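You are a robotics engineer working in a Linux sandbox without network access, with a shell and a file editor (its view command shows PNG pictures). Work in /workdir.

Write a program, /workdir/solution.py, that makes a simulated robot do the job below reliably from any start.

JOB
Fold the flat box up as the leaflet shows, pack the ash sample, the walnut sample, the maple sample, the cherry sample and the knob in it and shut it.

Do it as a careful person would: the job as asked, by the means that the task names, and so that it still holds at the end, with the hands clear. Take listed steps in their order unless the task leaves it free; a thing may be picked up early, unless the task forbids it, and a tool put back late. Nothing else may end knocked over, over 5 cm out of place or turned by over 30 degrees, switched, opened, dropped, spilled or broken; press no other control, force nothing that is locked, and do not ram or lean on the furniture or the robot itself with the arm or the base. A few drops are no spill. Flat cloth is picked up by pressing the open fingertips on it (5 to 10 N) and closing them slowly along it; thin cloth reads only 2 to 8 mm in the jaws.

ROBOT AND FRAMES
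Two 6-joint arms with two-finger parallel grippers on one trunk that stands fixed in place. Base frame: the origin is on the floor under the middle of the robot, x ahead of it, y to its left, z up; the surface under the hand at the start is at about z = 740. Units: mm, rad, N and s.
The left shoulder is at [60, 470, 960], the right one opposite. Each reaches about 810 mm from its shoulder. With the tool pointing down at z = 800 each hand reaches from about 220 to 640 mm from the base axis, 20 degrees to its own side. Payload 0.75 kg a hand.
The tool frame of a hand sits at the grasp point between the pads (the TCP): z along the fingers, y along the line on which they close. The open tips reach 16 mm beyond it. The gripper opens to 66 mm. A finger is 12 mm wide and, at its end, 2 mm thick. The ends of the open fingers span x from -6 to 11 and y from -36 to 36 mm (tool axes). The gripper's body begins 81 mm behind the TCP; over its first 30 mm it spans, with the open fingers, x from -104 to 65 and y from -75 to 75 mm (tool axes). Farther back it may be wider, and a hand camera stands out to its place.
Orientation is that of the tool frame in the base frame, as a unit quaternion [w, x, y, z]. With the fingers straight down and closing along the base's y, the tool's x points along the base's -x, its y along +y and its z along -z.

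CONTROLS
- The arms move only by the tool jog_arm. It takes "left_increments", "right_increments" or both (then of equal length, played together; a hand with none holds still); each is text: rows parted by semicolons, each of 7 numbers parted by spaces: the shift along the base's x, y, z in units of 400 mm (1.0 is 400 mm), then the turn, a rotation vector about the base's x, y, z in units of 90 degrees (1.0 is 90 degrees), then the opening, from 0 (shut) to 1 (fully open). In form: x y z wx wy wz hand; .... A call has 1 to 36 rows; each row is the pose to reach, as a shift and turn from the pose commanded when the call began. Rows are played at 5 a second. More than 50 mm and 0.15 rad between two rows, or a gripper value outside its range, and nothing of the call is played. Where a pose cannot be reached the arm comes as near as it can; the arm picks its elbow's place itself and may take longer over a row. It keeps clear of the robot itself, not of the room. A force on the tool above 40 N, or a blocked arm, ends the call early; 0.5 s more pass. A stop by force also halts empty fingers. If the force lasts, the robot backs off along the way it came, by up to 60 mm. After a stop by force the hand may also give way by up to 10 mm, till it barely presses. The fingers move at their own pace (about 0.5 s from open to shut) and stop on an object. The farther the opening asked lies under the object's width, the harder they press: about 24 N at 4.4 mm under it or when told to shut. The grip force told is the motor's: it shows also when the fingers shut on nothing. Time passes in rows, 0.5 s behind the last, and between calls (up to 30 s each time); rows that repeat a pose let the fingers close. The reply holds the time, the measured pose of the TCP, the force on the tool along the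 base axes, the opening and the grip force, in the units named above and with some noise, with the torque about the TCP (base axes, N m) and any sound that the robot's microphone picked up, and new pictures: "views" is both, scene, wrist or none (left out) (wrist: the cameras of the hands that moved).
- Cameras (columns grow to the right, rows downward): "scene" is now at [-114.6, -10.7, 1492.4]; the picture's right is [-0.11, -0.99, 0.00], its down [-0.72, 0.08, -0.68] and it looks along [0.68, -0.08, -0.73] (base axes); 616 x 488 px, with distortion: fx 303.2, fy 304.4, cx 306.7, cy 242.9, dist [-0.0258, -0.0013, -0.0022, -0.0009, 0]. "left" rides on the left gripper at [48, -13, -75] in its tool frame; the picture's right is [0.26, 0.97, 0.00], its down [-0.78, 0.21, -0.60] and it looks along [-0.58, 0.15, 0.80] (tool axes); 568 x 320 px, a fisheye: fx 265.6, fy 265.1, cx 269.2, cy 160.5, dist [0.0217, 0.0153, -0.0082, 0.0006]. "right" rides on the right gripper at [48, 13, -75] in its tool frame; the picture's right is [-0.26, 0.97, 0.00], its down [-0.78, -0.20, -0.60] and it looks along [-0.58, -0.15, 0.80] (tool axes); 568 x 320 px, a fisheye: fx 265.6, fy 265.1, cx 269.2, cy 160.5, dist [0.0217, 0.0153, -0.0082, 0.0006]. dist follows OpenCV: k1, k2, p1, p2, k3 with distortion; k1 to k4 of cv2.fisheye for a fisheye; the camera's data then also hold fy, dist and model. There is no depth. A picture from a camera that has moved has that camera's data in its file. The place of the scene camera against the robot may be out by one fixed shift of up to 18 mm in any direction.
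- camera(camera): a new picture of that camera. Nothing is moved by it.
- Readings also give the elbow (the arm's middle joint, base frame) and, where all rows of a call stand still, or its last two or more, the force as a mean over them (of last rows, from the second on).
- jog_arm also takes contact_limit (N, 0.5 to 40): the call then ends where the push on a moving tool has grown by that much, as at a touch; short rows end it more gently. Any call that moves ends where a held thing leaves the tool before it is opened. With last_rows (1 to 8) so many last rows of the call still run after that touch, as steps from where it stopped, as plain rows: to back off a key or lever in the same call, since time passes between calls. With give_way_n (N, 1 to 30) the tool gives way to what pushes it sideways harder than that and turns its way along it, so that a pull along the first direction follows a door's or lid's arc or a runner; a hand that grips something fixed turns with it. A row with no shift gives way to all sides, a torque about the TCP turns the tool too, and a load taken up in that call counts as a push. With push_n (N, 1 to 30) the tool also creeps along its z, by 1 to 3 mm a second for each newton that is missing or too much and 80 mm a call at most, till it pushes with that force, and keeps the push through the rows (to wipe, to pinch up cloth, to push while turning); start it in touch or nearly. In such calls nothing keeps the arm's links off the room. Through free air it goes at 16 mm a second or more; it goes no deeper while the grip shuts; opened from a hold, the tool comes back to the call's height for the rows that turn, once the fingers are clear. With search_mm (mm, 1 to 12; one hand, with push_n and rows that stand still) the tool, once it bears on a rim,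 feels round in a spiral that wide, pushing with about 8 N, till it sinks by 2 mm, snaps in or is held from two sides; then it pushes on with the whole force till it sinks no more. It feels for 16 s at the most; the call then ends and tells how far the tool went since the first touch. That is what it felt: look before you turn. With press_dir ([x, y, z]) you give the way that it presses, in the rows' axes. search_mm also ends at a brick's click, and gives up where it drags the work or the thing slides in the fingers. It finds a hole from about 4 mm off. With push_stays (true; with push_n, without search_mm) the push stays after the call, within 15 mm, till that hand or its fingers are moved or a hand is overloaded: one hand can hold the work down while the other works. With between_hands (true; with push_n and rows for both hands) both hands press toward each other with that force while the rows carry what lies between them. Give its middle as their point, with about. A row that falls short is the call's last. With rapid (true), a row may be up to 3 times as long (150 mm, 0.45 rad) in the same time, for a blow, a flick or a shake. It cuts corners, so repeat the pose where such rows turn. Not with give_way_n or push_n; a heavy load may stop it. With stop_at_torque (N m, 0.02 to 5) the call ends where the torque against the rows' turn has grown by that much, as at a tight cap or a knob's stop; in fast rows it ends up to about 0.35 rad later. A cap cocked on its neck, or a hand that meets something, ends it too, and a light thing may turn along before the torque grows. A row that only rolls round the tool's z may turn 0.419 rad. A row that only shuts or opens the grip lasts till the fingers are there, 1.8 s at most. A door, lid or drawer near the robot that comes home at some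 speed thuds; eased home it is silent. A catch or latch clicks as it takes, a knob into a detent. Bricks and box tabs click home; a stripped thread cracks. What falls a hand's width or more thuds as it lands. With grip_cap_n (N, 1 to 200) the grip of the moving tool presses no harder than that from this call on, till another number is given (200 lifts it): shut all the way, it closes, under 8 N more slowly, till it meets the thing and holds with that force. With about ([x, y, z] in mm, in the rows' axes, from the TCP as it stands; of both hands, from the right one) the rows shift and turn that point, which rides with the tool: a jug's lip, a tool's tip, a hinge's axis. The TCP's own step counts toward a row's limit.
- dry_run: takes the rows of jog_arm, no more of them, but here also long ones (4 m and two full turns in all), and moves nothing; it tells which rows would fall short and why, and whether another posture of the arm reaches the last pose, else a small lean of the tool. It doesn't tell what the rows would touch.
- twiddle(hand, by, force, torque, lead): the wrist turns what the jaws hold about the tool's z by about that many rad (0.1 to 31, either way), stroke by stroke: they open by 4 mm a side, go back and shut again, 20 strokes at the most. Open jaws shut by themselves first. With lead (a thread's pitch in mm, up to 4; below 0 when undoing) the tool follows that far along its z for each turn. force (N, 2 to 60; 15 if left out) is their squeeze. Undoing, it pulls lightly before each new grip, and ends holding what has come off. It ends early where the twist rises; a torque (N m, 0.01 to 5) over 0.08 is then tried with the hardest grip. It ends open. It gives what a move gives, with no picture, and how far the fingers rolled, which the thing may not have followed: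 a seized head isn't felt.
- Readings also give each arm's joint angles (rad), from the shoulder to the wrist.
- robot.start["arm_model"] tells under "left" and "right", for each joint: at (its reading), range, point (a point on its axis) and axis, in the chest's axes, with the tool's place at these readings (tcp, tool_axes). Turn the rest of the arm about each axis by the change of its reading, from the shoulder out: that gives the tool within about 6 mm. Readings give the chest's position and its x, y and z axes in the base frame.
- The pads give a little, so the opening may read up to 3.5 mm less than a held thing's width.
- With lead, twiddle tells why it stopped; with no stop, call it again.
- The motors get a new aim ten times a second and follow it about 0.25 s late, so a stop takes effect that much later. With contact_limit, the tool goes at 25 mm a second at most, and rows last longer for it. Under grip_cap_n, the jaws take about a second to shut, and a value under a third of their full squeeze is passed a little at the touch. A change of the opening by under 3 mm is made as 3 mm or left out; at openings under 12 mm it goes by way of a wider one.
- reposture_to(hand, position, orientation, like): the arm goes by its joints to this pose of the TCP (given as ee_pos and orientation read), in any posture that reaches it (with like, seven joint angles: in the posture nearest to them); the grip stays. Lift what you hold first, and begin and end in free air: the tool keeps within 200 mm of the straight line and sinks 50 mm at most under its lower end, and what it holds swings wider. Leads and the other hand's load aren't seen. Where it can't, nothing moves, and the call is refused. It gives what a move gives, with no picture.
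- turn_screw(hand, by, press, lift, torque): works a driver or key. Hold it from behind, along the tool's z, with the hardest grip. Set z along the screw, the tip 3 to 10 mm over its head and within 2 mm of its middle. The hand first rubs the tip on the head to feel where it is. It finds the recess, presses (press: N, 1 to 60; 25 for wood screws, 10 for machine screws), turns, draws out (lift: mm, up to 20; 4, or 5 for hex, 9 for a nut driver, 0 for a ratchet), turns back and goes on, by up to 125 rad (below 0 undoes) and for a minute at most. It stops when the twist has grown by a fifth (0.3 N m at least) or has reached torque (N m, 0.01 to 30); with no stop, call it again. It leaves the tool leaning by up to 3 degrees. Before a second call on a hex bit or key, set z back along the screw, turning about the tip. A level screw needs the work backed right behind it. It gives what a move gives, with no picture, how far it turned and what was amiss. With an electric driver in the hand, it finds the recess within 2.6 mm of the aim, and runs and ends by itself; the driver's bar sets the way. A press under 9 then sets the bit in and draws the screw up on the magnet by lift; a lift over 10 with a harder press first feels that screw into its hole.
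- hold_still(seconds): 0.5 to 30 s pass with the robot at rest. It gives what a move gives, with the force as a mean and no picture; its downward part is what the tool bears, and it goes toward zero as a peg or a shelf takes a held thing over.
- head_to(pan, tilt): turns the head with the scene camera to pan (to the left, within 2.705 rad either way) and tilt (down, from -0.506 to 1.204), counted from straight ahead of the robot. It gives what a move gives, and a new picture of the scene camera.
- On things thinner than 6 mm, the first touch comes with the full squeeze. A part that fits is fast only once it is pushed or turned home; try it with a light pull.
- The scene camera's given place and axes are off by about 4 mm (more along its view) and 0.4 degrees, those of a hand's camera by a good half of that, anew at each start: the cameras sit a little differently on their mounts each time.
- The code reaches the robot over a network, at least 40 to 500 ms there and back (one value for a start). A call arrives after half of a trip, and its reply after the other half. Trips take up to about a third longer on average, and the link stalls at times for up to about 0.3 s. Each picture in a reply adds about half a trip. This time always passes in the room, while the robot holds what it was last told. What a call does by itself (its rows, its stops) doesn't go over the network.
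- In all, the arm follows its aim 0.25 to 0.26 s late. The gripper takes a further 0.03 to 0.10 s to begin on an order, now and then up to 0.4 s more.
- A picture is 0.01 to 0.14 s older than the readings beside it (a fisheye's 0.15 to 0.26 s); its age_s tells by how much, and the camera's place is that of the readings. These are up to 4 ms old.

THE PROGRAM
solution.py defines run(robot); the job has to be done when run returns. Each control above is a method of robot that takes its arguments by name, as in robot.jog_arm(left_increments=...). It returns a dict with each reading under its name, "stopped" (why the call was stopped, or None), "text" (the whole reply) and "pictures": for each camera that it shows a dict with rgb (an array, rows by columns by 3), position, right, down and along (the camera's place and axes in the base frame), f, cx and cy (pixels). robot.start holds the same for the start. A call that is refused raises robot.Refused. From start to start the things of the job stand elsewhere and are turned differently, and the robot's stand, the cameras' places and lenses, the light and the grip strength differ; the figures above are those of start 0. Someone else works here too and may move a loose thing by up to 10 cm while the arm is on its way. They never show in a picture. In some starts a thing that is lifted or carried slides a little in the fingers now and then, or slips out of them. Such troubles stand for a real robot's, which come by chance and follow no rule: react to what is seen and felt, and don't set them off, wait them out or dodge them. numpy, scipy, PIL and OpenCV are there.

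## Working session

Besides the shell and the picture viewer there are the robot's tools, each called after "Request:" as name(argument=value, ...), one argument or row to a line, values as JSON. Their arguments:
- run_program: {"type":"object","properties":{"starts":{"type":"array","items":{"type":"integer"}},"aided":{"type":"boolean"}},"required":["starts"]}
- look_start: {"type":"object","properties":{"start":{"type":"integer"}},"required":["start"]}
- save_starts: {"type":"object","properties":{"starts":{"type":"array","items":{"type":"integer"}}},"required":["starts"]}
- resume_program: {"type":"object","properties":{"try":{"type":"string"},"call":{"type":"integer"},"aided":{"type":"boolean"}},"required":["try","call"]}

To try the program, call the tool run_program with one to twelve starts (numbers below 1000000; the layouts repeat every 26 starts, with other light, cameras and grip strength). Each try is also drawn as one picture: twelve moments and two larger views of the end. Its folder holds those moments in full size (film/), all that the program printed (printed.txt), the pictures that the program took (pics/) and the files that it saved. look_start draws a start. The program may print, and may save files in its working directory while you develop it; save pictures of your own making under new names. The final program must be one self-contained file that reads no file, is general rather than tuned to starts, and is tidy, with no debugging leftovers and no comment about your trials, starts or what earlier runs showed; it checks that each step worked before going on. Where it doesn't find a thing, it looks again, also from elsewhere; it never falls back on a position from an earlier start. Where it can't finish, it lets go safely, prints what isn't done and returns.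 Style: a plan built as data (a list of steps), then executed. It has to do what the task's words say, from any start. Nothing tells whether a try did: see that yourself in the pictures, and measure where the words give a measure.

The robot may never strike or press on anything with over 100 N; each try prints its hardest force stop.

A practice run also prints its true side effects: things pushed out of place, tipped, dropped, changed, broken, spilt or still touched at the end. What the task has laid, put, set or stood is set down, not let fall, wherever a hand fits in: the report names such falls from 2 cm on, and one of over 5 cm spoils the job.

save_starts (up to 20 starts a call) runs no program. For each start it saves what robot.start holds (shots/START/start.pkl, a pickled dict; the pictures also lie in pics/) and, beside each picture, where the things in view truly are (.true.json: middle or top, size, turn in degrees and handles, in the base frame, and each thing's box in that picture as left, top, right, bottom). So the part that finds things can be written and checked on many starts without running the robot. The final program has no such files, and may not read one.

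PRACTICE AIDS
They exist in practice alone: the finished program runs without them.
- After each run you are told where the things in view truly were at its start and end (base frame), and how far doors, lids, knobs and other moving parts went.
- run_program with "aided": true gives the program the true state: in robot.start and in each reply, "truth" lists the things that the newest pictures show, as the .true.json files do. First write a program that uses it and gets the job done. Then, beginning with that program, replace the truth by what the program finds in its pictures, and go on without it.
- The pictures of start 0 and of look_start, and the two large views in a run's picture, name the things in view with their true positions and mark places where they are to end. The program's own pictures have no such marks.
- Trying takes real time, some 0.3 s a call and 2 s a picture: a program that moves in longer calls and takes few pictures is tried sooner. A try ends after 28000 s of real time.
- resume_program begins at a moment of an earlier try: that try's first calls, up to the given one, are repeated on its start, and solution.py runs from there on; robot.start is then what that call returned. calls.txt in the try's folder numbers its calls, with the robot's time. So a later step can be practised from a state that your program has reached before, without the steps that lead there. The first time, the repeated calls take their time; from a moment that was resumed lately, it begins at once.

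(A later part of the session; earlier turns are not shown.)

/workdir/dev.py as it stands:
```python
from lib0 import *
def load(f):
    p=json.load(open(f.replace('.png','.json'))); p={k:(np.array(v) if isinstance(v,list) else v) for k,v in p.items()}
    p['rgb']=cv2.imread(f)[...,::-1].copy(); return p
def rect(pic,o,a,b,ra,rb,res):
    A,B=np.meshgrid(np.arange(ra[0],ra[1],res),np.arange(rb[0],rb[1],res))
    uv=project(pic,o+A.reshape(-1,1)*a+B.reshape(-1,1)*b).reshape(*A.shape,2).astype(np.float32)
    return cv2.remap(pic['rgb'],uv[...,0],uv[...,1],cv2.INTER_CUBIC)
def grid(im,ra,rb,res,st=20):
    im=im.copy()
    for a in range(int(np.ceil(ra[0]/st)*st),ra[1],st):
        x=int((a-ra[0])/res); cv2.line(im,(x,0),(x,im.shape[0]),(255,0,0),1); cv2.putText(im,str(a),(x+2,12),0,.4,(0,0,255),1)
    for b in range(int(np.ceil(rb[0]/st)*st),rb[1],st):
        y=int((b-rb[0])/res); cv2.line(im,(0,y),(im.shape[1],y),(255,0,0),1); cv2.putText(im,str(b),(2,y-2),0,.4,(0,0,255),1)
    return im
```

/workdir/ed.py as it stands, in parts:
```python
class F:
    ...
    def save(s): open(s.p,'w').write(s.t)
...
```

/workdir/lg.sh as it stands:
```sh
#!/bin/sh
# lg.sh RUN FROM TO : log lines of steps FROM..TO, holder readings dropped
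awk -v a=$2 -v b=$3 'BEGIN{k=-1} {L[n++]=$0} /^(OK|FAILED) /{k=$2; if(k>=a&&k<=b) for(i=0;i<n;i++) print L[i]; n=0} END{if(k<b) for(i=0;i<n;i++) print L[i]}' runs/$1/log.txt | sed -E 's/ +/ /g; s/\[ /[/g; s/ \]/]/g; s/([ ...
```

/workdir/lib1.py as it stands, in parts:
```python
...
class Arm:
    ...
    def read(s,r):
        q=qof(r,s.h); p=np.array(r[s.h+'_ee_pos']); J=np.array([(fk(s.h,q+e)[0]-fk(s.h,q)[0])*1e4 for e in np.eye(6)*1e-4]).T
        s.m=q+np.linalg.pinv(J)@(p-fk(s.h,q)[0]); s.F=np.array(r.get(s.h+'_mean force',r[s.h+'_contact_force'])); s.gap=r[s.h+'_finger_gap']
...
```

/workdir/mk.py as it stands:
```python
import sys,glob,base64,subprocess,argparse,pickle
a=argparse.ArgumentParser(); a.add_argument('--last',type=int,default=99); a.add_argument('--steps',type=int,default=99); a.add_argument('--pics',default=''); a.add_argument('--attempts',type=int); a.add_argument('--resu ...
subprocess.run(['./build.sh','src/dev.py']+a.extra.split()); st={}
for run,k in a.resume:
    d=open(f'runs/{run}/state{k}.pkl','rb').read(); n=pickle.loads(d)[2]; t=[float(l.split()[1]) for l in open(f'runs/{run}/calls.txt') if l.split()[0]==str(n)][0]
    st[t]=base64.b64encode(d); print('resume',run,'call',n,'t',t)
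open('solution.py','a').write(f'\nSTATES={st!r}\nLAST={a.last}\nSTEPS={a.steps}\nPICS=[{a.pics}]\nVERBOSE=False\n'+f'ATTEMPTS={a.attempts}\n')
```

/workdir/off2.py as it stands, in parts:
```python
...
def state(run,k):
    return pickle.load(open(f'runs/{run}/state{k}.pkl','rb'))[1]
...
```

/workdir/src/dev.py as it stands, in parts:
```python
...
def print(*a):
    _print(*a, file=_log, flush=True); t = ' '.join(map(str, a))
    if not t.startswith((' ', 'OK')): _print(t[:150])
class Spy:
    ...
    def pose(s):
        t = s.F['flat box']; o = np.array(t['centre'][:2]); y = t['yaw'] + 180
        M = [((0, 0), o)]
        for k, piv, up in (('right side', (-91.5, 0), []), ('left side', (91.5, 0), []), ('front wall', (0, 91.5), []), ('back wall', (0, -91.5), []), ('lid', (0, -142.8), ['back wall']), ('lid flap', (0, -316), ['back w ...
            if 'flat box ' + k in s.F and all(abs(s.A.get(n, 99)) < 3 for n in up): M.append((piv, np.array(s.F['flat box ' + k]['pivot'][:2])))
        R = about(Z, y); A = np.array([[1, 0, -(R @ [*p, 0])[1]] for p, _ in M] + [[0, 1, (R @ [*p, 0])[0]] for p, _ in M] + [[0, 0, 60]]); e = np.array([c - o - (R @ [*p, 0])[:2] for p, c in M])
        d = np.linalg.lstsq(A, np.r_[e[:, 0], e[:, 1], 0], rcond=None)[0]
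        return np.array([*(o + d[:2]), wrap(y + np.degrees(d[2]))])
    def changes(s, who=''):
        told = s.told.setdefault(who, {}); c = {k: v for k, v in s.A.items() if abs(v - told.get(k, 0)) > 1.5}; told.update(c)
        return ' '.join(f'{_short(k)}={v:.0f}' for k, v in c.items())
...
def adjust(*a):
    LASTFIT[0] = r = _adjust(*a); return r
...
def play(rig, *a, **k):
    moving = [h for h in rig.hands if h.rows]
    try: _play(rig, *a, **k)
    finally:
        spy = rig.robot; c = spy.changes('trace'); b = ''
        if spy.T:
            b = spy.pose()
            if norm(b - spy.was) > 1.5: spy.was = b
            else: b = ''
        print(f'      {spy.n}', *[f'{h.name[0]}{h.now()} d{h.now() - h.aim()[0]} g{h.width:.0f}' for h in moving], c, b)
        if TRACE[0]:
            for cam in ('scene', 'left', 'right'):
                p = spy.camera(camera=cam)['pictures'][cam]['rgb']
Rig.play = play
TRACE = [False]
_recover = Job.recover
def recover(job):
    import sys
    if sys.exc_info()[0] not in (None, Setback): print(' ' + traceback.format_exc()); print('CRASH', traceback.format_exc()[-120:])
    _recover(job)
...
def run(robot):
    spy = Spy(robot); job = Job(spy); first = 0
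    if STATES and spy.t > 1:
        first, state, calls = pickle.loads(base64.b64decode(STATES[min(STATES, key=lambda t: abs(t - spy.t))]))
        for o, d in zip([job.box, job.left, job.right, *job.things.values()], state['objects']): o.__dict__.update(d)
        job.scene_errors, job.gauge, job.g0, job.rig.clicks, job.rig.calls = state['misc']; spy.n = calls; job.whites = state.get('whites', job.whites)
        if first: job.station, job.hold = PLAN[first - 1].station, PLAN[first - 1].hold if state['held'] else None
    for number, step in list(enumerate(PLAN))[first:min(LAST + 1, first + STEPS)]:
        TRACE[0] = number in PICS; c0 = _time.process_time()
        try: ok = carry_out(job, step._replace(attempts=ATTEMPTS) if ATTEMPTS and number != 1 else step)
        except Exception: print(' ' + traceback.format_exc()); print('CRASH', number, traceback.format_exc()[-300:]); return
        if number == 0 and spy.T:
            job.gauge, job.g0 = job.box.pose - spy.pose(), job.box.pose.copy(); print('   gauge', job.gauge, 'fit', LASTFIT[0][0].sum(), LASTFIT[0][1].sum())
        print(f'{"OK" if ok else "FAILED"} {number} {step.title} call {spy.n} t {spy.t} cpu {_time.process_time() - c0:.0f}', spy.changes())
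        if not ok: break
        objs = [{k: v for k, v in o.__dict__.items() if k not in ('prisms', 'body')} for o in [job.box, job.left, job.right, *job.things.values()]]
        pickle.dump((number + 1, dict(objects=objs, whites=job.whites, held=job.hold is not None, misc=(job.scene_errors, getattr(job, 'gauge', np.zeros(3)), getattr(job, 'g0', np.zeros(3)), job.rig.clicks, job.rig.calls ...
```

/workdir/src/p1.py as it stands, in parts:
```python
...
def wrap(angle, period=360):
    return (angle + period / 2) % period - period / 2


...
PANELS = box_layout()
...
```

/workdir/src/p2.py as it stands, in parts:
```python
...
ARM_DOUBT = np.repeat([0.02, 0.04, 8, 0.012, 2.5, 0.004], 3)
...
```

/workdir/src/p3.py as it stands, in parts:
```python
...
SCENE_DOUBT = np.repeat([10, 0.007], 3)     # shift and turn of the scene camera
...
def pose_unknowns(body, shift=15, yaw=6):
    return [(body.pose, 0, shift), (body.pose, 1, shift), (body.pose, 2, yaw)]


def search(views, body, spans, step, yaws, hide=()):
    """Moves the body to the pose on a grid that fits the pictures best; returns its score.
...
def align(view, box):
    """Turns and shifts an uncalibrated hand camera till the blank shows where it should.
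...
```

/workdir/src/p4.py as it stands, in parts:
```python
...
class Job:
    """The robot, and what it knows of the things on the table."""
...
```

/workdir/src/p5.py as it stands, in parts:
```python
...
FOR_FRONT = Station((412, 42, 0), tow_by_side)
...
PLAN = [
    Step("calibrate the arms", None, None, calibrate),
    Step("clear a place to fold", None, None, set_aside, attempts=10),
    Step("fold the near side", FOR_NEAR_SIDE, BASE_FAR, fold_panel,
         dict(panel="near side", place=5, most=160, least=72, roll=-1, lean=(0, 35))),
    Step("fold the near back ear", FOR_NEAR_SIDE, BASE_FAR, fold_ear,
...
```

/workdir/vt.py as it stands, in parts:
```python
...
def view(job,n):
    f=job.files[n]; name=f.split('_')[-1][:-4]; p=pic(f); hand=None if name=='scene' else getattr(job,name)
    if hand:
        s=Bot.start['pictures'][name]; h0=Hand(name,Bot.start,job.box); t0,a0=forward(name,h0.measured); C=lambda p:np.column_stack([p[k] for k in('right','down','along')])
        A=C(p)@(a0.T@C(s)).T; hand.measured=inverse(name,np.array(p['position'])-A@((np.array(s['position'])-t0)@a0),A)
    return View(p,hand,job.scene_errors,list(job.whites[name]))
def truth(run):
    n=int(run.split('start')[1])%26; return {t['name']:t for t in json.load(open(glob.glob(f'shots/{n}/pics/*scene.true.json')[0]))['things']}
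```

View /workdir/runs/070_start206/film.png

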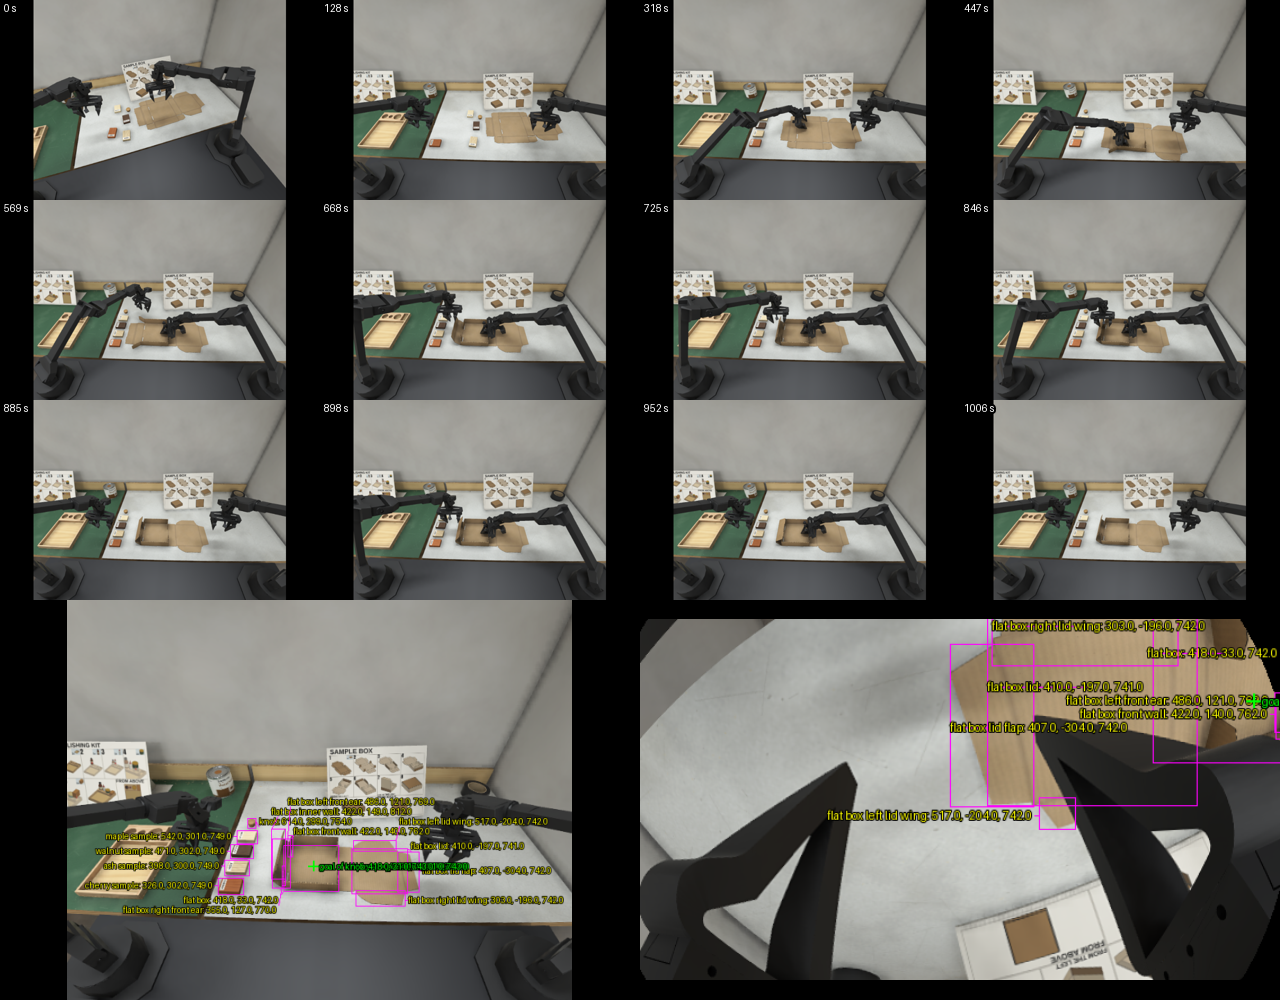

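```bash
cd /workdir && cat > st9.py <<'E'
import glob,re,sys
for r in sorted(sum([glob.glob(f'runs/{p}_*/log.txt') for p in sys.argv[1:]],[])):
    A={};step=0;out=None;mx={};H={};L=[]
    for l in open(r):
        if l.startswith(('OK','FAILED')):
            step=int(l.split()[1])+1
            if step in(4,6,7,8,9): H[step]=dict(A)
            if step==10: break
            continue
        if not re.match(r' +\d+ [lr]',l):
            if step==9 and not l.startswith(' '): L.append('RETRY')
            continue
        for k,v in re.findall(r'(\w+)=(-?\d+)',l): A[k]=int(v)
        if step==9 and ' g5' in l.split(' r[')[0] or step==9 and ' g49' in l.split(' r[')[0]:
            if A.get('fw',0)>75: L.append('fw%d wt%d iw%d ns%d fs%d e%d/%d'%tuple(A.get(k,0) for k in 'fw wt iw ns fs nfe ffe'.split())+' '+re.sub(' +',' ',re.search(r'l\[[^]]*\]',l).group(0)))
    if 9 in H: print(r.split('/')[1][:3]+'/'+r.split('start')[1][:-8],'ns',H[4]['ns'],H[9]['ns'],'fs',H[6]['fs'],H[9]['fs'],'e',H[9]['nfe'],H[9]['ffe'],'wt',H[9].get('wt'),H[9].get('iw'),'|',*L)
E
python3 st9.py 061 062 064 068
```

```text
061/33 ns 86 90 fs 91 90 e 90 88 wt 4 20 | fw91 wt98 iw40 ns90 fs90 e90/90 l[-0.9 48. 44.1]
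061/39 ns 84 87 fs 91 90 e 84 87 wt 8 21 | fw88 wt97 iw43 ns87 fs90 e90/90 l[ 0.3 50.7 44.5]
061/43 ns 85 85 fs 91 88 e 89 84 wt 23 4 | fw90 wt98 iw22 ns90 fs88 e92/90 l[-1.6 49.8 48.1]
061/50 ns 86 87 fs 86 87 e 90 86 wt 8 19 | fw88 wt97 iw41 ns90 fs87 e90/90 l[-3.7 50. 43.2]
061/51 ns 85 87 fs 92 90 e 90 88 wt 21 2 | fw88 wt98 iw24 ns90 fs90 e90/90 l[-4.4 48.3 46.9]
061/52 ns 86 85 fs 90 91 e 82 88 wt 12 15 | fw87 wt91 iw35 ns85 fs91 e89/90 l[-1.4 48.2 45. ]
061/55 ns 84 86 fs 88 88 e 90 85 wt 8 22 | fw88 wt89 iw48 ns86 fs88 e91/90 l[-1. 49.3 44.6]
061/57 ns 85 85 fs 91 90 e 91 86 wt 18 4 | fw84 wt91 iw19 ns85 fs90 e89/90 l[-2.3 48.1 48.9]
061/60 ns 85 88 fs 93 88 e 90 85 wt 9 21 | fw88 wt90 iw48 ns89 fs88 e90/90 l[-2.2 49.7 45.5]
061/64 ns 86 87 fs 90 90 e 84 88 wt 10 17 | fw89 wt98 iw42 ns87 fs90 e90/90 l[-0.3 49.7 43.3]
061/66 ns 89 87 fs 88 89 e 86 84 wt 4 24 | fw88 wt86 iw53 ns87 fs89 e91/90 l[-1.5 49.1 42.1]
061/71 ns 85 88 fs 90 90 e 89 85 wt 5 23 | fw88 wt87 iw51 ns88 fs87 e90/90 l[-1.5 49.2 43.2]
062/66 ns 86 85 fs 90 88 e 90 84 wt 21 1 | fw88 wt97 iw22 ns85 fs90 e92/91 l[-3.9 47.4 45.6]
062/79 ns 88 90 fs 92 89 e 85 88 wt 6 19 | fw88 wt98 iw39 ns90 fs89 e90/90 l[-0.3 50.2 44.5]
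062/80 ns 88 86 fs 91 89 e 90 86 wt 5 22 | fw88 wt97 iw43 ns86 fs89 e91/90 l[-0.6 50.3 43.5]
062/82 ns 86 86 fs 91 90 e 90 88 wt 7 21 | fw88 wt88 iw45 ns89 fs90 e91/90 l[ 1.5 49.1 46.1]
062/84 ns 85 84 fs 90 88 e 91 86 wt 7 18 | fw91 wt57 iw50 ns84 fs88 e97/102 l[-2.6 47.9 55.1]
062/87 ns 87 86 fs 91 88 e 83 88 wt 5 18 | fw88 wt97 iw39 ns90 fs88 e90/90 l[-1.5 49.4 43.9]
062/88 ns 83 85 fs 90 91 e 84 87 wt 9 21 | fw91 wt98 iw41 ns90 fs89 e91/90 l[ 0.2 49.7 45.2]
062/89 ns 87 88 fs 90 90 e 85 86 wt 9 15 | fw91 wt75 iw27 ns88 fs89 e102/102 l[ 0.2 49.3 57. ]
062/93 ns 85 85 fs 90 89 e 82 86 wt 9 22 | fw88 wt97 iw45 ns85 fs89 e90/90 l[-2.9 49.2 41.9]
062/94 ns 86 85 fs 91 88 e 82 90 wt 18 5 | fw88 wt98 iw23 ns85 fs90 e90/90 l[-0.8 49.1 48.3]
064/104 ns 85 86 fs 89 90 e 83 86 wt 4 21 | fw88 wt96 iw43 ns86 fs90 e91/90 l[-2.8 49.8 42.4]
064/111 ns 85 86 fs 89 88 e 90 85 wt 4 21 | fw91 wt64 iw37 ns86 fs88 e101/102 l[ 0.5 49.8 59. ] RETRY fw88 wt96 iw53 ns86 fs90 e90/90 l[-2.7 49.6 41. ]
064/73 ns 86 87 fs 89 90 e 84 87 wt 8 21 | fw88 wt89 iw45 ns87 fs88 e90/90 l[ 0.4 49.9 45.7]
064/74 ns 84 87 fs 90 90 e 90 85 wt 8 16 | fw91 wt98 iw37 ns87 fs90 e91/90 l[-0. 49.1 46.1]
064/75 ns 86 86 fs 88 89 e 90 84 wt 8 17 | fw88 wt97 iw37 ns86 fs90 e91/90 l[-0.2 50.3 44.7]
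064/84 ns 88 86 fs 91 88 e 89 85 wt 8 21 | fw88 wt88 iw51 ns89 fs88 e91/90 l[-1.2 49. 43.4]
064/89 ns 87 89 fs 92 92 e 90 87 wt 20 8 | fw90 wt99 iw32 ns89 fs90 e90/90 l[-0.7 47.1 46.5]
068/1000 ns 86 85 fs 90 89 e 82 90 wt 8 15 | fw91 wt98 iw35 ns85 fs89 e91/90 l[-0.8 49.8 46.8]
068/1001 ns 87 86 fs 91 89 e 90 85 wt 20 5 | fw87 wt92 iw31 ns90 fs89 e89/90 l[-0.9 50. 47.1]
068/1002 ns 84 84 fs 88 89 e 86 86 wt 7 15 | fw91 wt98 iw35 ns84 fs89 e91/90 l[-2.9 48.7 43.2]
068/1003 ns 84 84 fs 90 90 e 82 90 wt 8 20 | fw88 wt97 iw46 ns84 fs88 e90/90 l[-0.5 50.6 43.8]
068/1004 ns 84 84 fs 91 88 e 82 90 wt 19 4 | fw91 wt99 iw21 ns84 fs90 e93/92 l[-3.8 47.9 48.6]
068/1005 ns 88 86 fs 92 88 e 91 84 wt 17 6 | fw91 wt99 iw18 ns86 fs91 e93/93 l[-2.7 48.9 48.3]
068/1006 ns 84 85 fs 90 88 e 91 85 wt 9 18 | fw91 wt98 iw36 ns85 fs90 e91/91 l[ 0.6 49.7 46.1]
068/1007 ns 83 85 fs 89 89 e 82 84 wt 8 18 | fw88 wt95 iw41 ns90 fs86 e91/90 l[-2.2 49.6 42.7]
068/1008 ns 87 88 fs 88 90 e 90 85 wt 8 19 | fw91 wt98 iw40 ns88 fs90 e90/90 l[-2.2 48.8 43.5]
068/1042 ns 88 88 fs 92 90 e 90 87 wt 17 5 | fw88 wt98 iw26 ns88 fs90 e90/90 l[-0.4 49.6 49. ]
068/1055 ns 84 85 fs 90 87 e 91 84 wt 12 13 | fw91 wt98 iw32 ns85 fs90 e91/91 l[-1.1 49.3 46.7]
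068/72 ns 84 84 fs 90 90 e 89 87 wt 8 22 | fw88 wt88 iw48 ns84 fs90 e91/90 l[ 0.6 49.8 44.7]
```

```bash
cd /workdir && W=170 ./lg.sh 068_start1003 7 10 | sed -E 's/ r\[[^]]*\] d\[[^]]*\] g-?[0-9]+//'; sed -n 1,110p src/p1.py | grep -n -A32 "^PANELS\|^def panels\|^def blank" | head -60
```

```text
 326 l[-132.6 78.6 99.8] d[2.1 -1.9 3.7] g62 
 329 l[-134.9 80.7 26.4] d[-0.3 0.2 0.3] g62 
 330 l[-91 104.4 29] d[-0.2 0.1 -0.6] g62 nfe=35 
 331 l[-77.4 87.3 28.6] d[1.4 2 -2] g65 nfe=72 
 332 l[-81.7 57.2 28] d[1.1 1.7 -2.3] g37 nfe=135 
 333 l[-86.8 52.1 28.1] d[1.7 0.7 -1.8] g20 nfe=157 
 334 l[-79.2 86.1 89.7] d[-1 -0.6 -0.8] g66 nfe=82 
 look336 l [410.1 40.4 1] err[0.4 0.8 -0.1] fit[184 86]/[3 2] nfe 89/82
OK 7 fold the near front ear call 336 t 594.1 cpu 1 nfe=82
 look337 [408.9 40.4 1.1] err[-0.8 0.8 -0] fit[186]/[2] fw 0/0 wt 0/0 nfe 89/82
 338 l[1.7 172.3 45.2] d[1.7 0.7 -1.5] g66 
 look340 l [409.8 39.9 1] err[0.1 0.3 -0.1] fit[198 34]/[1 4] nfe 89/82
 341 l[1.3 172.6 14.1] d[1.3 1.1 0.4] g66 
 342 l[-0.4 173 4.5] d[-0.4 1.4 -1.2] g66 
 343 l[-1.3 165.2 3.3] d[-1.3 -0.3 1.6] g66 
 344 l[-1.3 164.8 4] d[-1.3 -0.3 -0.9] g66 
 345 l[-1.5 164.9 7.6] d[-1.5 0.1 -2] g66 fw=2 
 346 l[-1.5 164.6 13.1] d[-1.5 0.7 -2] g66 wt=3 iw=2 
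 347 l[-1.5 163 21.4] d[-1.5 1.4 -1.7] g66 wt=7 iw=7 
 348 l[-1.5 159.7 29.5] d[-1.5 1.8 -1.1] g66 wt=12 iw=12 
 349 l[-1.6 154.2 36.3] d[-1.6 1.1 -1.2] g66 fw=-0 wt=20 iw=20 
 350 l[-2 145.3 45.7] d[-2 -2 2.2] g66 iw=33 
 351 l[-2.5 136.5 50.8] d[-2.5 -4.1 2.3] g66 iw=45 
 352 l[-0.9 178.6 6.2] d[-0.9 -2.3 1.1] g66 wt=6 iw=18 
 lift352 squeeze 7.5 rest 17 hinge [0 144.8 1.9] wt=6 iw=18
 353 l[-7.1 158.5 5.5] d[-7.1 -5.1 0.3] g66 
 354 l[-7 156.1 10.5] d[-7 -5.3 -0.6] g66 iw=22 
 355 l[-7.3 140.8 22] d[-7.3 -16.2 2.7] g66 wt=16 iw=38 
 356 l[-8 135.3 28.5] d[-8 -15.8 1.7] g66 fw=5 
 357 l[-8.6 133.1 32.3] d[-8.6 -11 -0.8] g66 fw=8 
 358 l[-8.2 113.4 65.4] d[-8.2 -6.6 -3.1] g66 fw=32 iw=33 
 359 l[-6.1 84.4 88.8] d[-6.1 -4 -0.6] g50 nfe=85 fw=61 wt=15 iw=31 
 360 l[-5.5 48.9 88.1] d[-5.5 -3.5 -0.3] g30 nfe=91 fw=90 ffe=90 
 361 l[-2.1 150.6 132.6] d[-2.1 -1.5 -0.1] g30 ns=84 nfe=82 fw=44 wt=8 iw=20 
 look363 l [410.5 39.5 1.2] err[0.9 0.3 0.1] fit[200 43]/[5 0] fw 43/44 wt 19/8 iw 12/20 nfe 89/82 ffe 85/90
OK 8 raise the front wall call 363 t 640.9 cpu 2 ns=84 fw=44 wt=8 iw=20 ffe=90
 look364 [409.5 39.2 1.1] err[-0.1 -0 0] fit[203]/[4] fw 42/44 wt 18/8 iw 11/20 nfe 89/82 ffe 84/90
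 365 l[-3.2 129.9 121.4] d[-3.2 -2.3 0.1] g66 
 look367 l [410.3 38.3 1.2] err[0.7 -0.9 0.1] fit[199 44]/[2 6] wt 19/8 iw 12/20 nfe 89/82 ffe 84/90
 368 l[-1.8 128.7 60.4] d[-1.8 -3.5 1.1] g66 ffe=86 
 369 l[-1.1 130.6 50.5] d[-1.1 -1.5 -0.8] g66 
 370 l[-0.4 52.3 69.1] d[-0.4 1.8 0.3] g66 nfe=92 fw=91 wt=15 iw=25 fs=88 ffe=93 
 371 l[-0.5 50.6 43.8] d[-0.5 0.6 -4.5] g49 nfe=90 fw=88 wt=97 iw=46 ffe=90 
 372 l[2.5 120.6 119.7] d[2.5 4.5 -2.3] g50 ns=86 fw=49 wt=49 iw=23 ffe=87 
OK 9 crease the top of the front wall call 372 t 664.2 cpu 1 ns=86 nfe=90 fw=49 wt=49 iw=23 ffe=87
 look373 [409.6 39 1.2] err[-0.1 -0.3 0] fit[248]/[0] fw 46/49 wt 53/49
 374 l[3.4 160.9 127.6] d[3.4 4.5 0.6] g66 
 377 l[2.7 158.1 78.1] d[2.7 1.7 1.1] g66 
 378 l[-5.8 88.8 40] d[-5.8 -1.8 -4.7] g66 nfe=92 fw=90 wt=82 iw=33 ffe=90 
 379 l[-4.7 78.1 24.4] d[-4.7 0.2 -5.8] g41 nfe=90 fw=88 wt=90 iw=46 
 380 l[-2.7 81.5 12.3] d[-2.7 1.9 -1.2] g25 fw=90 wt=97 iw=61 
 381 l[-2.7 83.3 12.1] d[-2.7 -0.7 0.1] g22 wt=90 iw=72 
 382 l[-1.8 89.7 12.9] d[-1.8 3.7 0.9] g8 wt=71 iw=109 
 383 l[-3.5 71.9 11.5] d[-3.5 -0.1 -2.5] g60 
 384 l[-4.4 70.9 78.1] d[-4.4 -1.1 -5.9] g60 
 look386 l [410.6 37.7 0.9] err[0.8 -1.1 -0.1] fit[167 46]/[1 0] fw 88/90 ffe 83/90
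OK 10 roll the inner wall over the ears call 386 t 686.3 cpu 2 fw=90 wt=70 iw=108 ffe=90
```

```bash
cd /workdir && sed -n '330,440p' runs/070_start206/calls.txt | awk '{printf "%s:%s%s ", $1, substr($NF,1,1), (NR%10==0?"("$2")":"")}'; echo; sed -n '400,402p' runs/070_start206/calls.txt | cut -c1-200; ls runs/070_start206 runs/070_start206/film; sed -n 45,125p src/p1.py
```

```text
330:j 331:j 332:j 333:j 334:j 335:j 336:j 337:j 338:j 339:j(636.1) 340:j 341:j 342:j 343:j 344:j 345:j 346:j 347:j 348:j 349:j(660.7) 350:j 351:c 352:c 353:c 354:j 355:c 356:c 357:j 358:j 359:j(679.4) 360:j 361:j 362:j 363:j 364:j 365:j 366:r 367:r 368:j 369:j(711.6) 370:c 371:j 372:c 373:c 374:j 375:j 376:j 377:c 378:j 379:c(724.8) 380:c 381:j 382:j 383:j 384:j 385:j 386:c 387:j 388:c 389:c(748.1) 390:j 391:j 392:j 393:j 394:j 395:j 396:j 397:j 398:j 399:c(770.5) 400:c 401:j 402:j 403:j 404:j 405:r 406:r 407:j 408:j 409:c(792.7) 410:j 411:c 412:c 413:j 414:j 415:j 416:c 417:j 418:c 419:c(805.7) 420:j 421:j 422:j 423:j 424:j 425:j 426:j 427:j 428:j 429:j(832.4) 430:j 431:j 432:j 433:j 434:j 435:j 436:c 437:c 438:j 439:j(855.6) 440:j 
400 770.8 s camera
401 775.7 s jog_arm
402 779.8 s jog_arm
runs/070_start206:
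calls.txt
film
film.png
pics
printed.txt
solution.py

runs/070_start206/film:
00_0s.png
01_128s.png
02_318s.png
03_447s.png
04_569s.png
05_668s.png
06_725s.png
07_846s.png
08_885s.png
09_898s.png
10_952s.png
11_1006s.png

def norm(v):
    return np.linalg.norm(v, axis=-1)


def unit(v):
    return v / np.maximum(norm(v), 1e-9)[..., None]


def spin(vector):
    """The matrix of a rotation vector in rad."""
    return cv2.Rodrigues(np.array(vector, float))[0]


def about(axis, angle):
    return spin(axis * np.radians(angle))


def turn(end, start):
    """The rotation vector that takes one orientation to another."""
    return Rotation.from_matrix(end @ start.T).as_rotvec()


def frame(fingers, closing):
    """The tool's axes from the way its fingers point and the line on which they close."""
    z = unit(fingers)
    y = unit(closing - z * (closing @ z))
    return np.column_stack([np.cross(y, z), y, z])


def pointing(azimuth, tilt=0, roll=0):
    """A tool whose fingers point toward an azimuth, tilted from straight down."""
    return about(Z, azimuth) @ about(Y, 180 - tilt) @ about(Z, roll)


def leaning(closing, side, tilt, toe=0, roll=1):
    """A tool that leans to one side; toe turns its tips toward the closing direction."""
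    z = -Z * cos(tilt) - side * sin(tilt)
    return frame(z * cos(toe) + closing * sin(toe), roll * (closing * cos(toe) - z * sin(toe)))


def raised(outward, angle):
    """The way along a panel that lay flat toward outward and has been raised by an angle."""
    return outward * cos(angle) + Z * sin(angle)


# ---------------------------------------------------------------- the things

def mirrored(half):
    return half + [(-u, v) for u, v in half[::-1]]


def box_layout():
    """Each panel of the blank: its parent, a point on its crease, its outward way, its outline."""
    panels = {
        "base": (None, None, None, mirrored([(91.5, 91.5), (91.5, -91.5)])),
        "front wall": ("base", (0, 91.5), (0, 1), mirrored([(90, 142.5), (90, 91.5)])),
        "wall top": ("front wall", (0, 142.5), (0, 1), mirrored([(89, 150), (89, 142.5)])),
        "inner wall": ("wall top", (0, 150), (0, 1), mirrored([(86.1, 198.5), (88.5, 150)])),
        "back wall": ("base", (0, -91.5), (0, -1), mirrored([(90, -91.5), (90, -142.8)])),
        "lid": ("back wall", (0, -142.8), (0, -1), mirrored([(87, -142.8), (87, -316)])),
        "flap": ("lid", (0, -316), (0, -1), mirrored([(81.5, -316), (70, -357.8)]))}
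    side = [(91.5, 88.3), (142.5, 88.3), (142.5, -88.3), (91.5, -88.3)]
    ear = [(95.5, 88.3), (95.5, 147.8), (130.4, 147.8), (140.5, 127.5), (140.5, 88.3)]
    wing = [(87, -147.2), (104.4, -157.3), (116.6, -172.1), (129.3, -196.2), (129.3, -292.2),
            (87, -314.5)]
    tab = [(33, 198.5), (33, 201.5), (67, 201.5), (67, 198.5)]
    for name, s in (("near", -1), ("far", 1)):
        panels[f"{name} side"] = ("base", (91.5 * s, 0), (s, 0), np.multiply(side, (s, 1)))
        panels[f"{name} wing"] = ("lid", (87 * s, 0), (s, 0), np.multiply(wing, (s, 1)))
        panels[f"{name} tab"] = ("inner wall", (0, 198.5), (0, 1), np.multiply(tab, (s, 1)))
        for end, t in (("front", 1), ("back", -1)):
            panels[f"{name} {end} ear"] = (f"{name} side", (0, 88.3 * t), (0, t),
                                           np.multiply(ear, (s, t)))
    return panels


PANELS = box_layout()


class Prism:
```

```bash
cd /workdir && cat > mkstate.py <<'E'
"""mkstate.py RUN CALL NEXTSTEP: rebuild a dev state from the pictures of a clean run"""
from vt import *
import sys
def blank(run):
    job=Job(Bot); cams=[int(l.split()[0]) for l in open(f'runs/{run}/calls.txt') if l.split()[-1] in('camera','head_to')]
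    files=sorted(glob.glob(f'runs/{run}/pics/*.png'),key=lambda f:int(f.split('/')[-1].split('_')[0])); files=files[len(files)-len(cams):]
    job.files=dict(zip(cams,files)); return job
def calibrated(run):
    job=blank(run); box=job.box; ns=sorted(job.files); v=view(job,ns[1]); views=[v]
    search([v], box, [(250, 630), (-450, 80)], 14, np.arange(-72, 73, 6)); adjust([v], box, pose_unknowns(box, 30, 10), (16, 8, 4, 3))
    for n in ns[2:]:
        if 'scene' in job.files[n]: break
        v=view(job,n); views+=[v]*int(align(v,box))
    unknowns = [(job.scene_errors, *doubt) for doubt in enumerate(SCENE_DOUBT)]+[(hand.errors, *doubt) for hand in job.rig.hands for doubt in enumerate(ARM_DOUBT)]
    a,d=adjust(views, box, pose_unknowns(box, 30, 5) + unknowns, (6, 8, 4, 3)); print(len(views),a.sum(),d.sum(),box.pose); return job
if __name__=='__main__':
    run,call,step=sys.argv[1],int(sys.argv[2]),int(sys.argv[3]); job=calibrated(run); box=job.box
    t=truth(run)['flat box']; g0=box.pose.copy(); gauge=g0-[*t['centre'][:2],wrap(t['yaw']+180)]; print('gauge',gauge)
    box.pose[:]=FOR_FRONT.pose; box.angles.update({k:87.0 for k in PANELS if 'side' in k or 'ear' in k.split()}); box.angles.update({"front wall": 47.0, "wall top": 14.0, "inner wall": 10.0})
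    vs=[view(job,n) for n in (call-1,call)]
    print(adjust(vs,box,pose_unknowns(box)+[(box.angles,k,4) for k in box.angles if box.angles[k]],(16,8,4,3)),box.pose,{k:round(v) for k,v in box.angles.items() if v})
    objs=[dict(pose=box.pose,angles=box.angles),dict(errors=job.left.errors),dict(errors=job.right.errors)]
    pickle.dump((step,dict(objects=objs,whites={k:[] for k in job.whites},held=False,fresh=True,misc=(job.scene_errors,gauge,g0,0,call)),call),open(f'runs/{run}/state{step-1}.pkl','wb'))
E
python3 mkstate.py 070_start206 352 9; awk '{printf "%s:%s ", $1, substr($NF,1,1)}' runs/063_start104/calls.txt | cut -d' ' -f340-415; python3 - <<'E'
from mkstate import *
job=blank('070_start206')
im=Image.new('RGB',(568*2,320*2))
for i,n in enumerate((356,380,389,400)): im.paste(Image.open(job.files[n]),(568*(i%2),320*(i//2)))
im.save('/tmp/m.png')
E
```

```text
18 2274 172 [ 487.5 -231.5    2.6]
gauge [-0.5  4.5 -0.4]
(array([198,  35]), array([ 8, 13])) [409.6  44.4  -0.4] {'front wall': 43, 'wall top': 18, 'inner wall': 16, 'near side': 87, 'near front ear': 87, 'near back ear': 87, 'far side': 90, 'far front ear': 87, 'far back ear': 87}
340:j 341:c 342:c 343:j 344:j 345:j 346:j 347:j 348:j 349:j 350:j 351:j 352:j 353:j 354:j 355:j 356:j 357:j 358:j 359:j 360:j 361:j 362:j 363:c 364:c 365:c 366:j 367:c 368:c 369:j 370:j 371:j 372:j 373:j 374:c 375:j 376:c 377:c 378:j 379:j 380:j 381:j 382:j 383:j 384:j 385:j 386:j 387:c 388:c 389:j 390:j 391:j 392:j 393:r 394:r 395:j 396:j 397:c 398:j 399:c 400:c 401:j 402:j 403:j 404:c 405:j 406:c 407:c 408:j 409:j 410:j 411:j 412:j 413:j 414:j 415:j
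```

View /tmp/m.png

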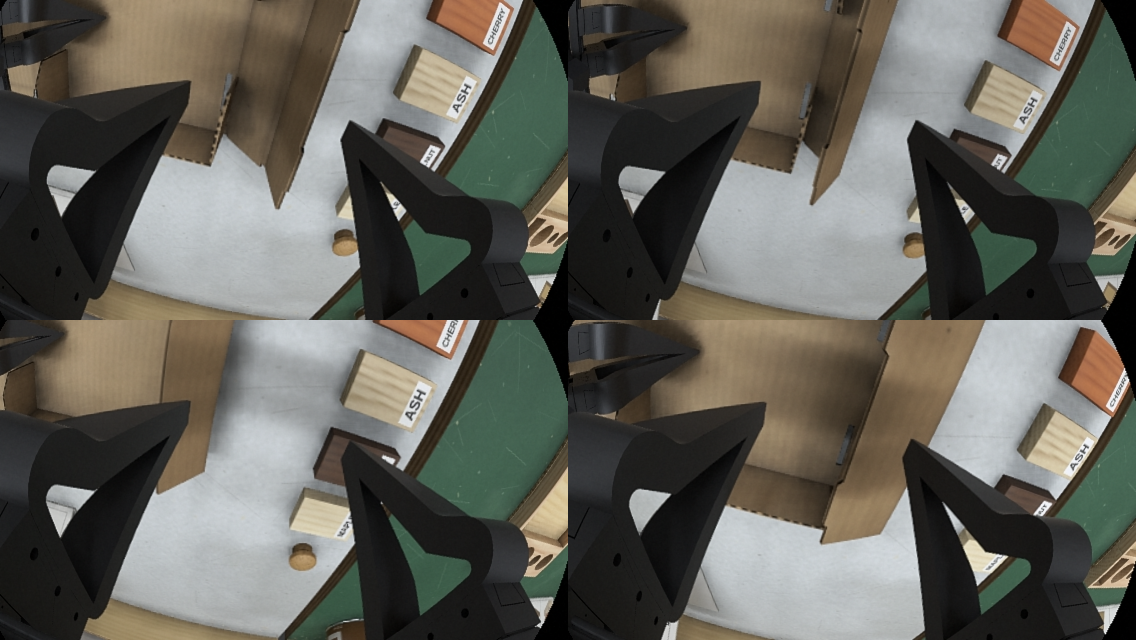

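```bash
cd /workdir && python3 mkstate.py 063_start104 364 9 && python3 - <<'E'
s=open('src/dev.py').read()
s=s.replace("""    for number, step in list(enumerate(PLAN))[first""","""        if state.get('fresh'):
            job.hold = PLAN[first - 1].hold; job.recover()
    for number, step in list(enumerate(PLAN))[first""")
s=s.replace("""                p = spy.camera(camera=cam)['pictures'][cam]['rgb']
""","""                p = spy.camera(camera=cam)['pictures'][cam]['rgb']
            print('        pics', spy.n, spy.changes('trace'))
""")
open('src/dev.py','w').write(s)
E
python3 mk.py --resume 070_start206 8 --resume 063_start104 8 --last 9 --pics 9 --attempts 2
```

```text
18 2619 211 [ 489.2 -216.   -14.7]
gauge [2.2 4.  0.3]
(array([221,  52]), array([2, 1])) [412.7  38.5  -0.1] {'front wall': 43, 'wall top': 16, 'inner wall': 13, 'near side': 87, 'near front ear': 87, 'near back ear': 87, 'far side': 89, 'far front ear': 86, 'far back ear': 88}
resume 070_start206 call 352 t 666.3
resume 063_start104 call 364 t 778.0
```

Request:
resume_program(
  try="070_start206",
  call=352,
  aided=true,
)

```text
start 206: the program ran to its end; ended at 751 s after 77 calls; force stops 0; side effects: sample box is still touched; picture: runs/071_start206/film.png
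truly, at the start (base frame, mm): flat box middle [488.0, -236.0, 741.0], turned -177.0 degrees; ash sample middle [342.0, 50.0, 749.0], turned -97.0 degrees; flat box inside top [488.0, -237.0, 743.0], turned -177.0 degrees; walnut sample middle [476.0, 36.0, 749.0], turned -89.0 degrees; maple sample middle [596.0, 90.0, 749.0], turned -92.0 degrees; cherry sample middle [390.0, 139.0, 749.0], turned -105.0 degrees; knob middle [559.0, 10.0, 754.0], turned -127.0 degrees; flat box right side middle [371.0, -241.0, 741.0], turned to 0.0 degrees (shut 90.0, open 0.0); flat box right front ear middle [366.0, -123.0, 741.0], turned to -0.0 degrees (shut 90.0, open 0.0); flat box front wall middle [482.0, -118.0, 741.0], turned to -0.0 degrees (shut 90.0, open 0.0); flat box wall top middle [481.0, -90.0, 741.0], turned to -0.0 degrees (shut 90.0, open 0.0); flat box inner wall middle [480.0, -61.0, 741.0], turned to -0.0 degrees (shut 90.0, open 0.0); flat box right back ear middle [376.0, -357.0, 741.0], turned to 0.0 degrees (shut 90.0, open 0.0); flat box back wall middle [493.0, -353.0, 741.0], turned to -0.0 degrees (shut 90.0, open 0.0); flat box left side middle [605.0, -230.0, 741.0], turned to 0.0 degrees (shut 90.0, open 0.0); flat box left front ear middle [599.0, -113.0, 741.0], turned to -0.0 degrees (shut 90.0, open 0.0)
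truly, at the end (base frame, mm): flat box middle [413.0, 38.0, 741.0], turned 180.0 degrees; ash sample middle [398.0, 300.0, 749.0], turned 180.0 degrees; flat box inside top [413.0, 36.0, 743.0], turned 180.0 degrees; walnut sample middle [471.0, 302.0, 749.0], turned 180.0 degrees; maple sample middle [542.0, 301.0, 749.0], turned 179.0 degrees; cherry sample middle [326.0, 302.0, 749.0], turned 180.0 degrees; knob middle [614.0, 299.0, 754.0], turned -176.0 degrees; flat box back wall middle [413.0, -80.0, 742.0], turned to 0.0 degrees (shut 90.0, open 0.0); flat box inner wall middle [414.0, 158.0, 805.0], turned to 67.6 degrees (shut 90.0, open 0.0); flat box left back ear middle [478.0, -48.0, 769.0], turned to 94.7 degrees (shut 90.0, open 0.0); flat box right back ear middle [348.0, -50.0, 769.0], turned to 90.8 degrees (shut 90.0, open 0.0); flat box wall top middle [414.0, 167.0, 781.0], turned to 4.3 degrees (shut 90.0, open 0.0); flat box left side middle [507.0, 37.0, 767.0], turned to 86.0 degrees (shut 90.0, open 0.0); flat box right side middle [320.0, 38.0, 767.0], turned to 85.6 degrees (shut 90.0, open 0.0); flat box front wall middle [414.0, 147.0, 760.0], turned to 45.5 degrees (shut 90.0, open 0.0); flat box left front ear middle [478.0, 128.0, 769.0], turned to 86.0 degrees (shut 90.0, open 0.0)
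truly, parts that move: flat box right side turns from 90 (shut) to 0 (open) degrees: 0 at the start, 0 to 156.8 on the way, 85.6 at the end; flat box right front ear turns from 90 (shut) to 0 (open) degrees: -0 at the start, -63.6 to 156.4 on the way, 82.6 at the end; flat box front wall turns from 90 (shut) to 0 (open) degrees: -0 at the start, -0 to 90.5 on the way, 45.5 at the end; flat box wall top turns from 90 (shut) to 0 (open) degrees: -0 at the start, -0 to 15.4 on the way, 4.3 at the end; flat box inner wall turns from 90 (shut) to 0 (open) degrees: -0 at the start, -0 to 124.7 on the way, 67.6 at the end; flat box right back ear turns from 90 (shut) to 0 (open) degrees: 0 at the start, -63.6 to 172 on the way, 90.8 at the end; flat box back wall turns from 90 (shut) to 0 (open) degrees: -0 at the start, -0.4 to -0 on the way, 0 at the end; flat box left side turns from 90 (shut) to 0 (open) degrees: 0 at the start, 0 to 159.7 on the way, 86 at the end
```

```bash
cd /workdir && W=170 ./lg.sh 071_start206 9 9 | sed -E 's/ r\[[^]]*\] d\[[^]]*\] g-?[0-9]+//' | grep -v 'pics [0-9]* *$' | tail -22; python3 - <<'E'
from mkstate import *
import glob
fs=sorted(glob.glob('runs/071_start206/pics/*.png'),key=lambda f:int(f.split('/')[-1].split('_')[0]))[-9:-3]
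print(fs)
im=Image.new('RGB',(568*2,320*2))
for i,f in enumerate([f for f in fs if 'scene' not in f]): im.paste(Image.open(f),(568*(i%2),320*(i//2)))
im.resize((1704,960),Image.LANCZOS).save('/tmp/m.png')
E
```

```text
 look367 r [398.2 10.5 0.9] err[-1.5 -1.1 0.3] fit[175 44]/[2 5] wt 18/3 iw 16/30 nfe 87/82 fbe 89/95
 368 ns=89 nfe=85 
 372 [413.6 37.4 -0.3]
 376 ns=87 nfe=84 
 380 
 look384 [412.4 42.5 -0.3] err[-2.6 -0.5 0.4] fit[256]/[1] wt 19/3 iw 17/30
 385 
 look390 r [414.2 41.8 -0.4] err[-0.7 -1.1 0.1] fit[218 56]/[4 3] wt 19/3 iw 17/30
 391 
 395 
 399 
 look403 [412.6 42 -0.3] err[-2.3 -0.7 0.3] fit[206]/[7] fw 40/42 wt 19/3 iw 17/30
 404 l[-4.9 125.7 116.2] d[-4.9 -4.3 -4.7] g66 
 look409 l [412.3 42.1 -0.3] err[-2.6 -0.5 0.3] fit[195 43]/[5 7] wt 20/3 iw 18/30
 410 l[-3.2 129.1 58] d[-3.2 -0.9 -1] g66 
 414 l[-2.4 131.3 51] d[-2.4 1.3 0.1] g66 
 418 l[2.5 47.1 72.7] d[2.5 -2.1 4.9] g66 iw=42 wt=10 fw=90 ffe=90 nfe=90 
 422 l[1.8 48.3 46] d[1.8 -1.7 -2.4] g50 iw=124 wt=15 
 pics 425 ns=86
 426 l[4.6 119.3 124.7] d[4.6 3.2 2.7] g50 iw=68 wt=4 fw=46 nfe=83 
 pics 429 ffe=86
OK 9 crease the top of the front wall call 429 t 749.8 cpu 2 fbe=95 nbe=91 iw=68 fs=86 ns=86 wt=4 fw=46 ffe=86 nfe=83
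['runs/071_start206/pics/468_scene.png', 'runs/071_start206/pics/469_left.png', 'runs/071_start206/pics/470_right.png', 'runs/071_start206/pics/472_sc
```

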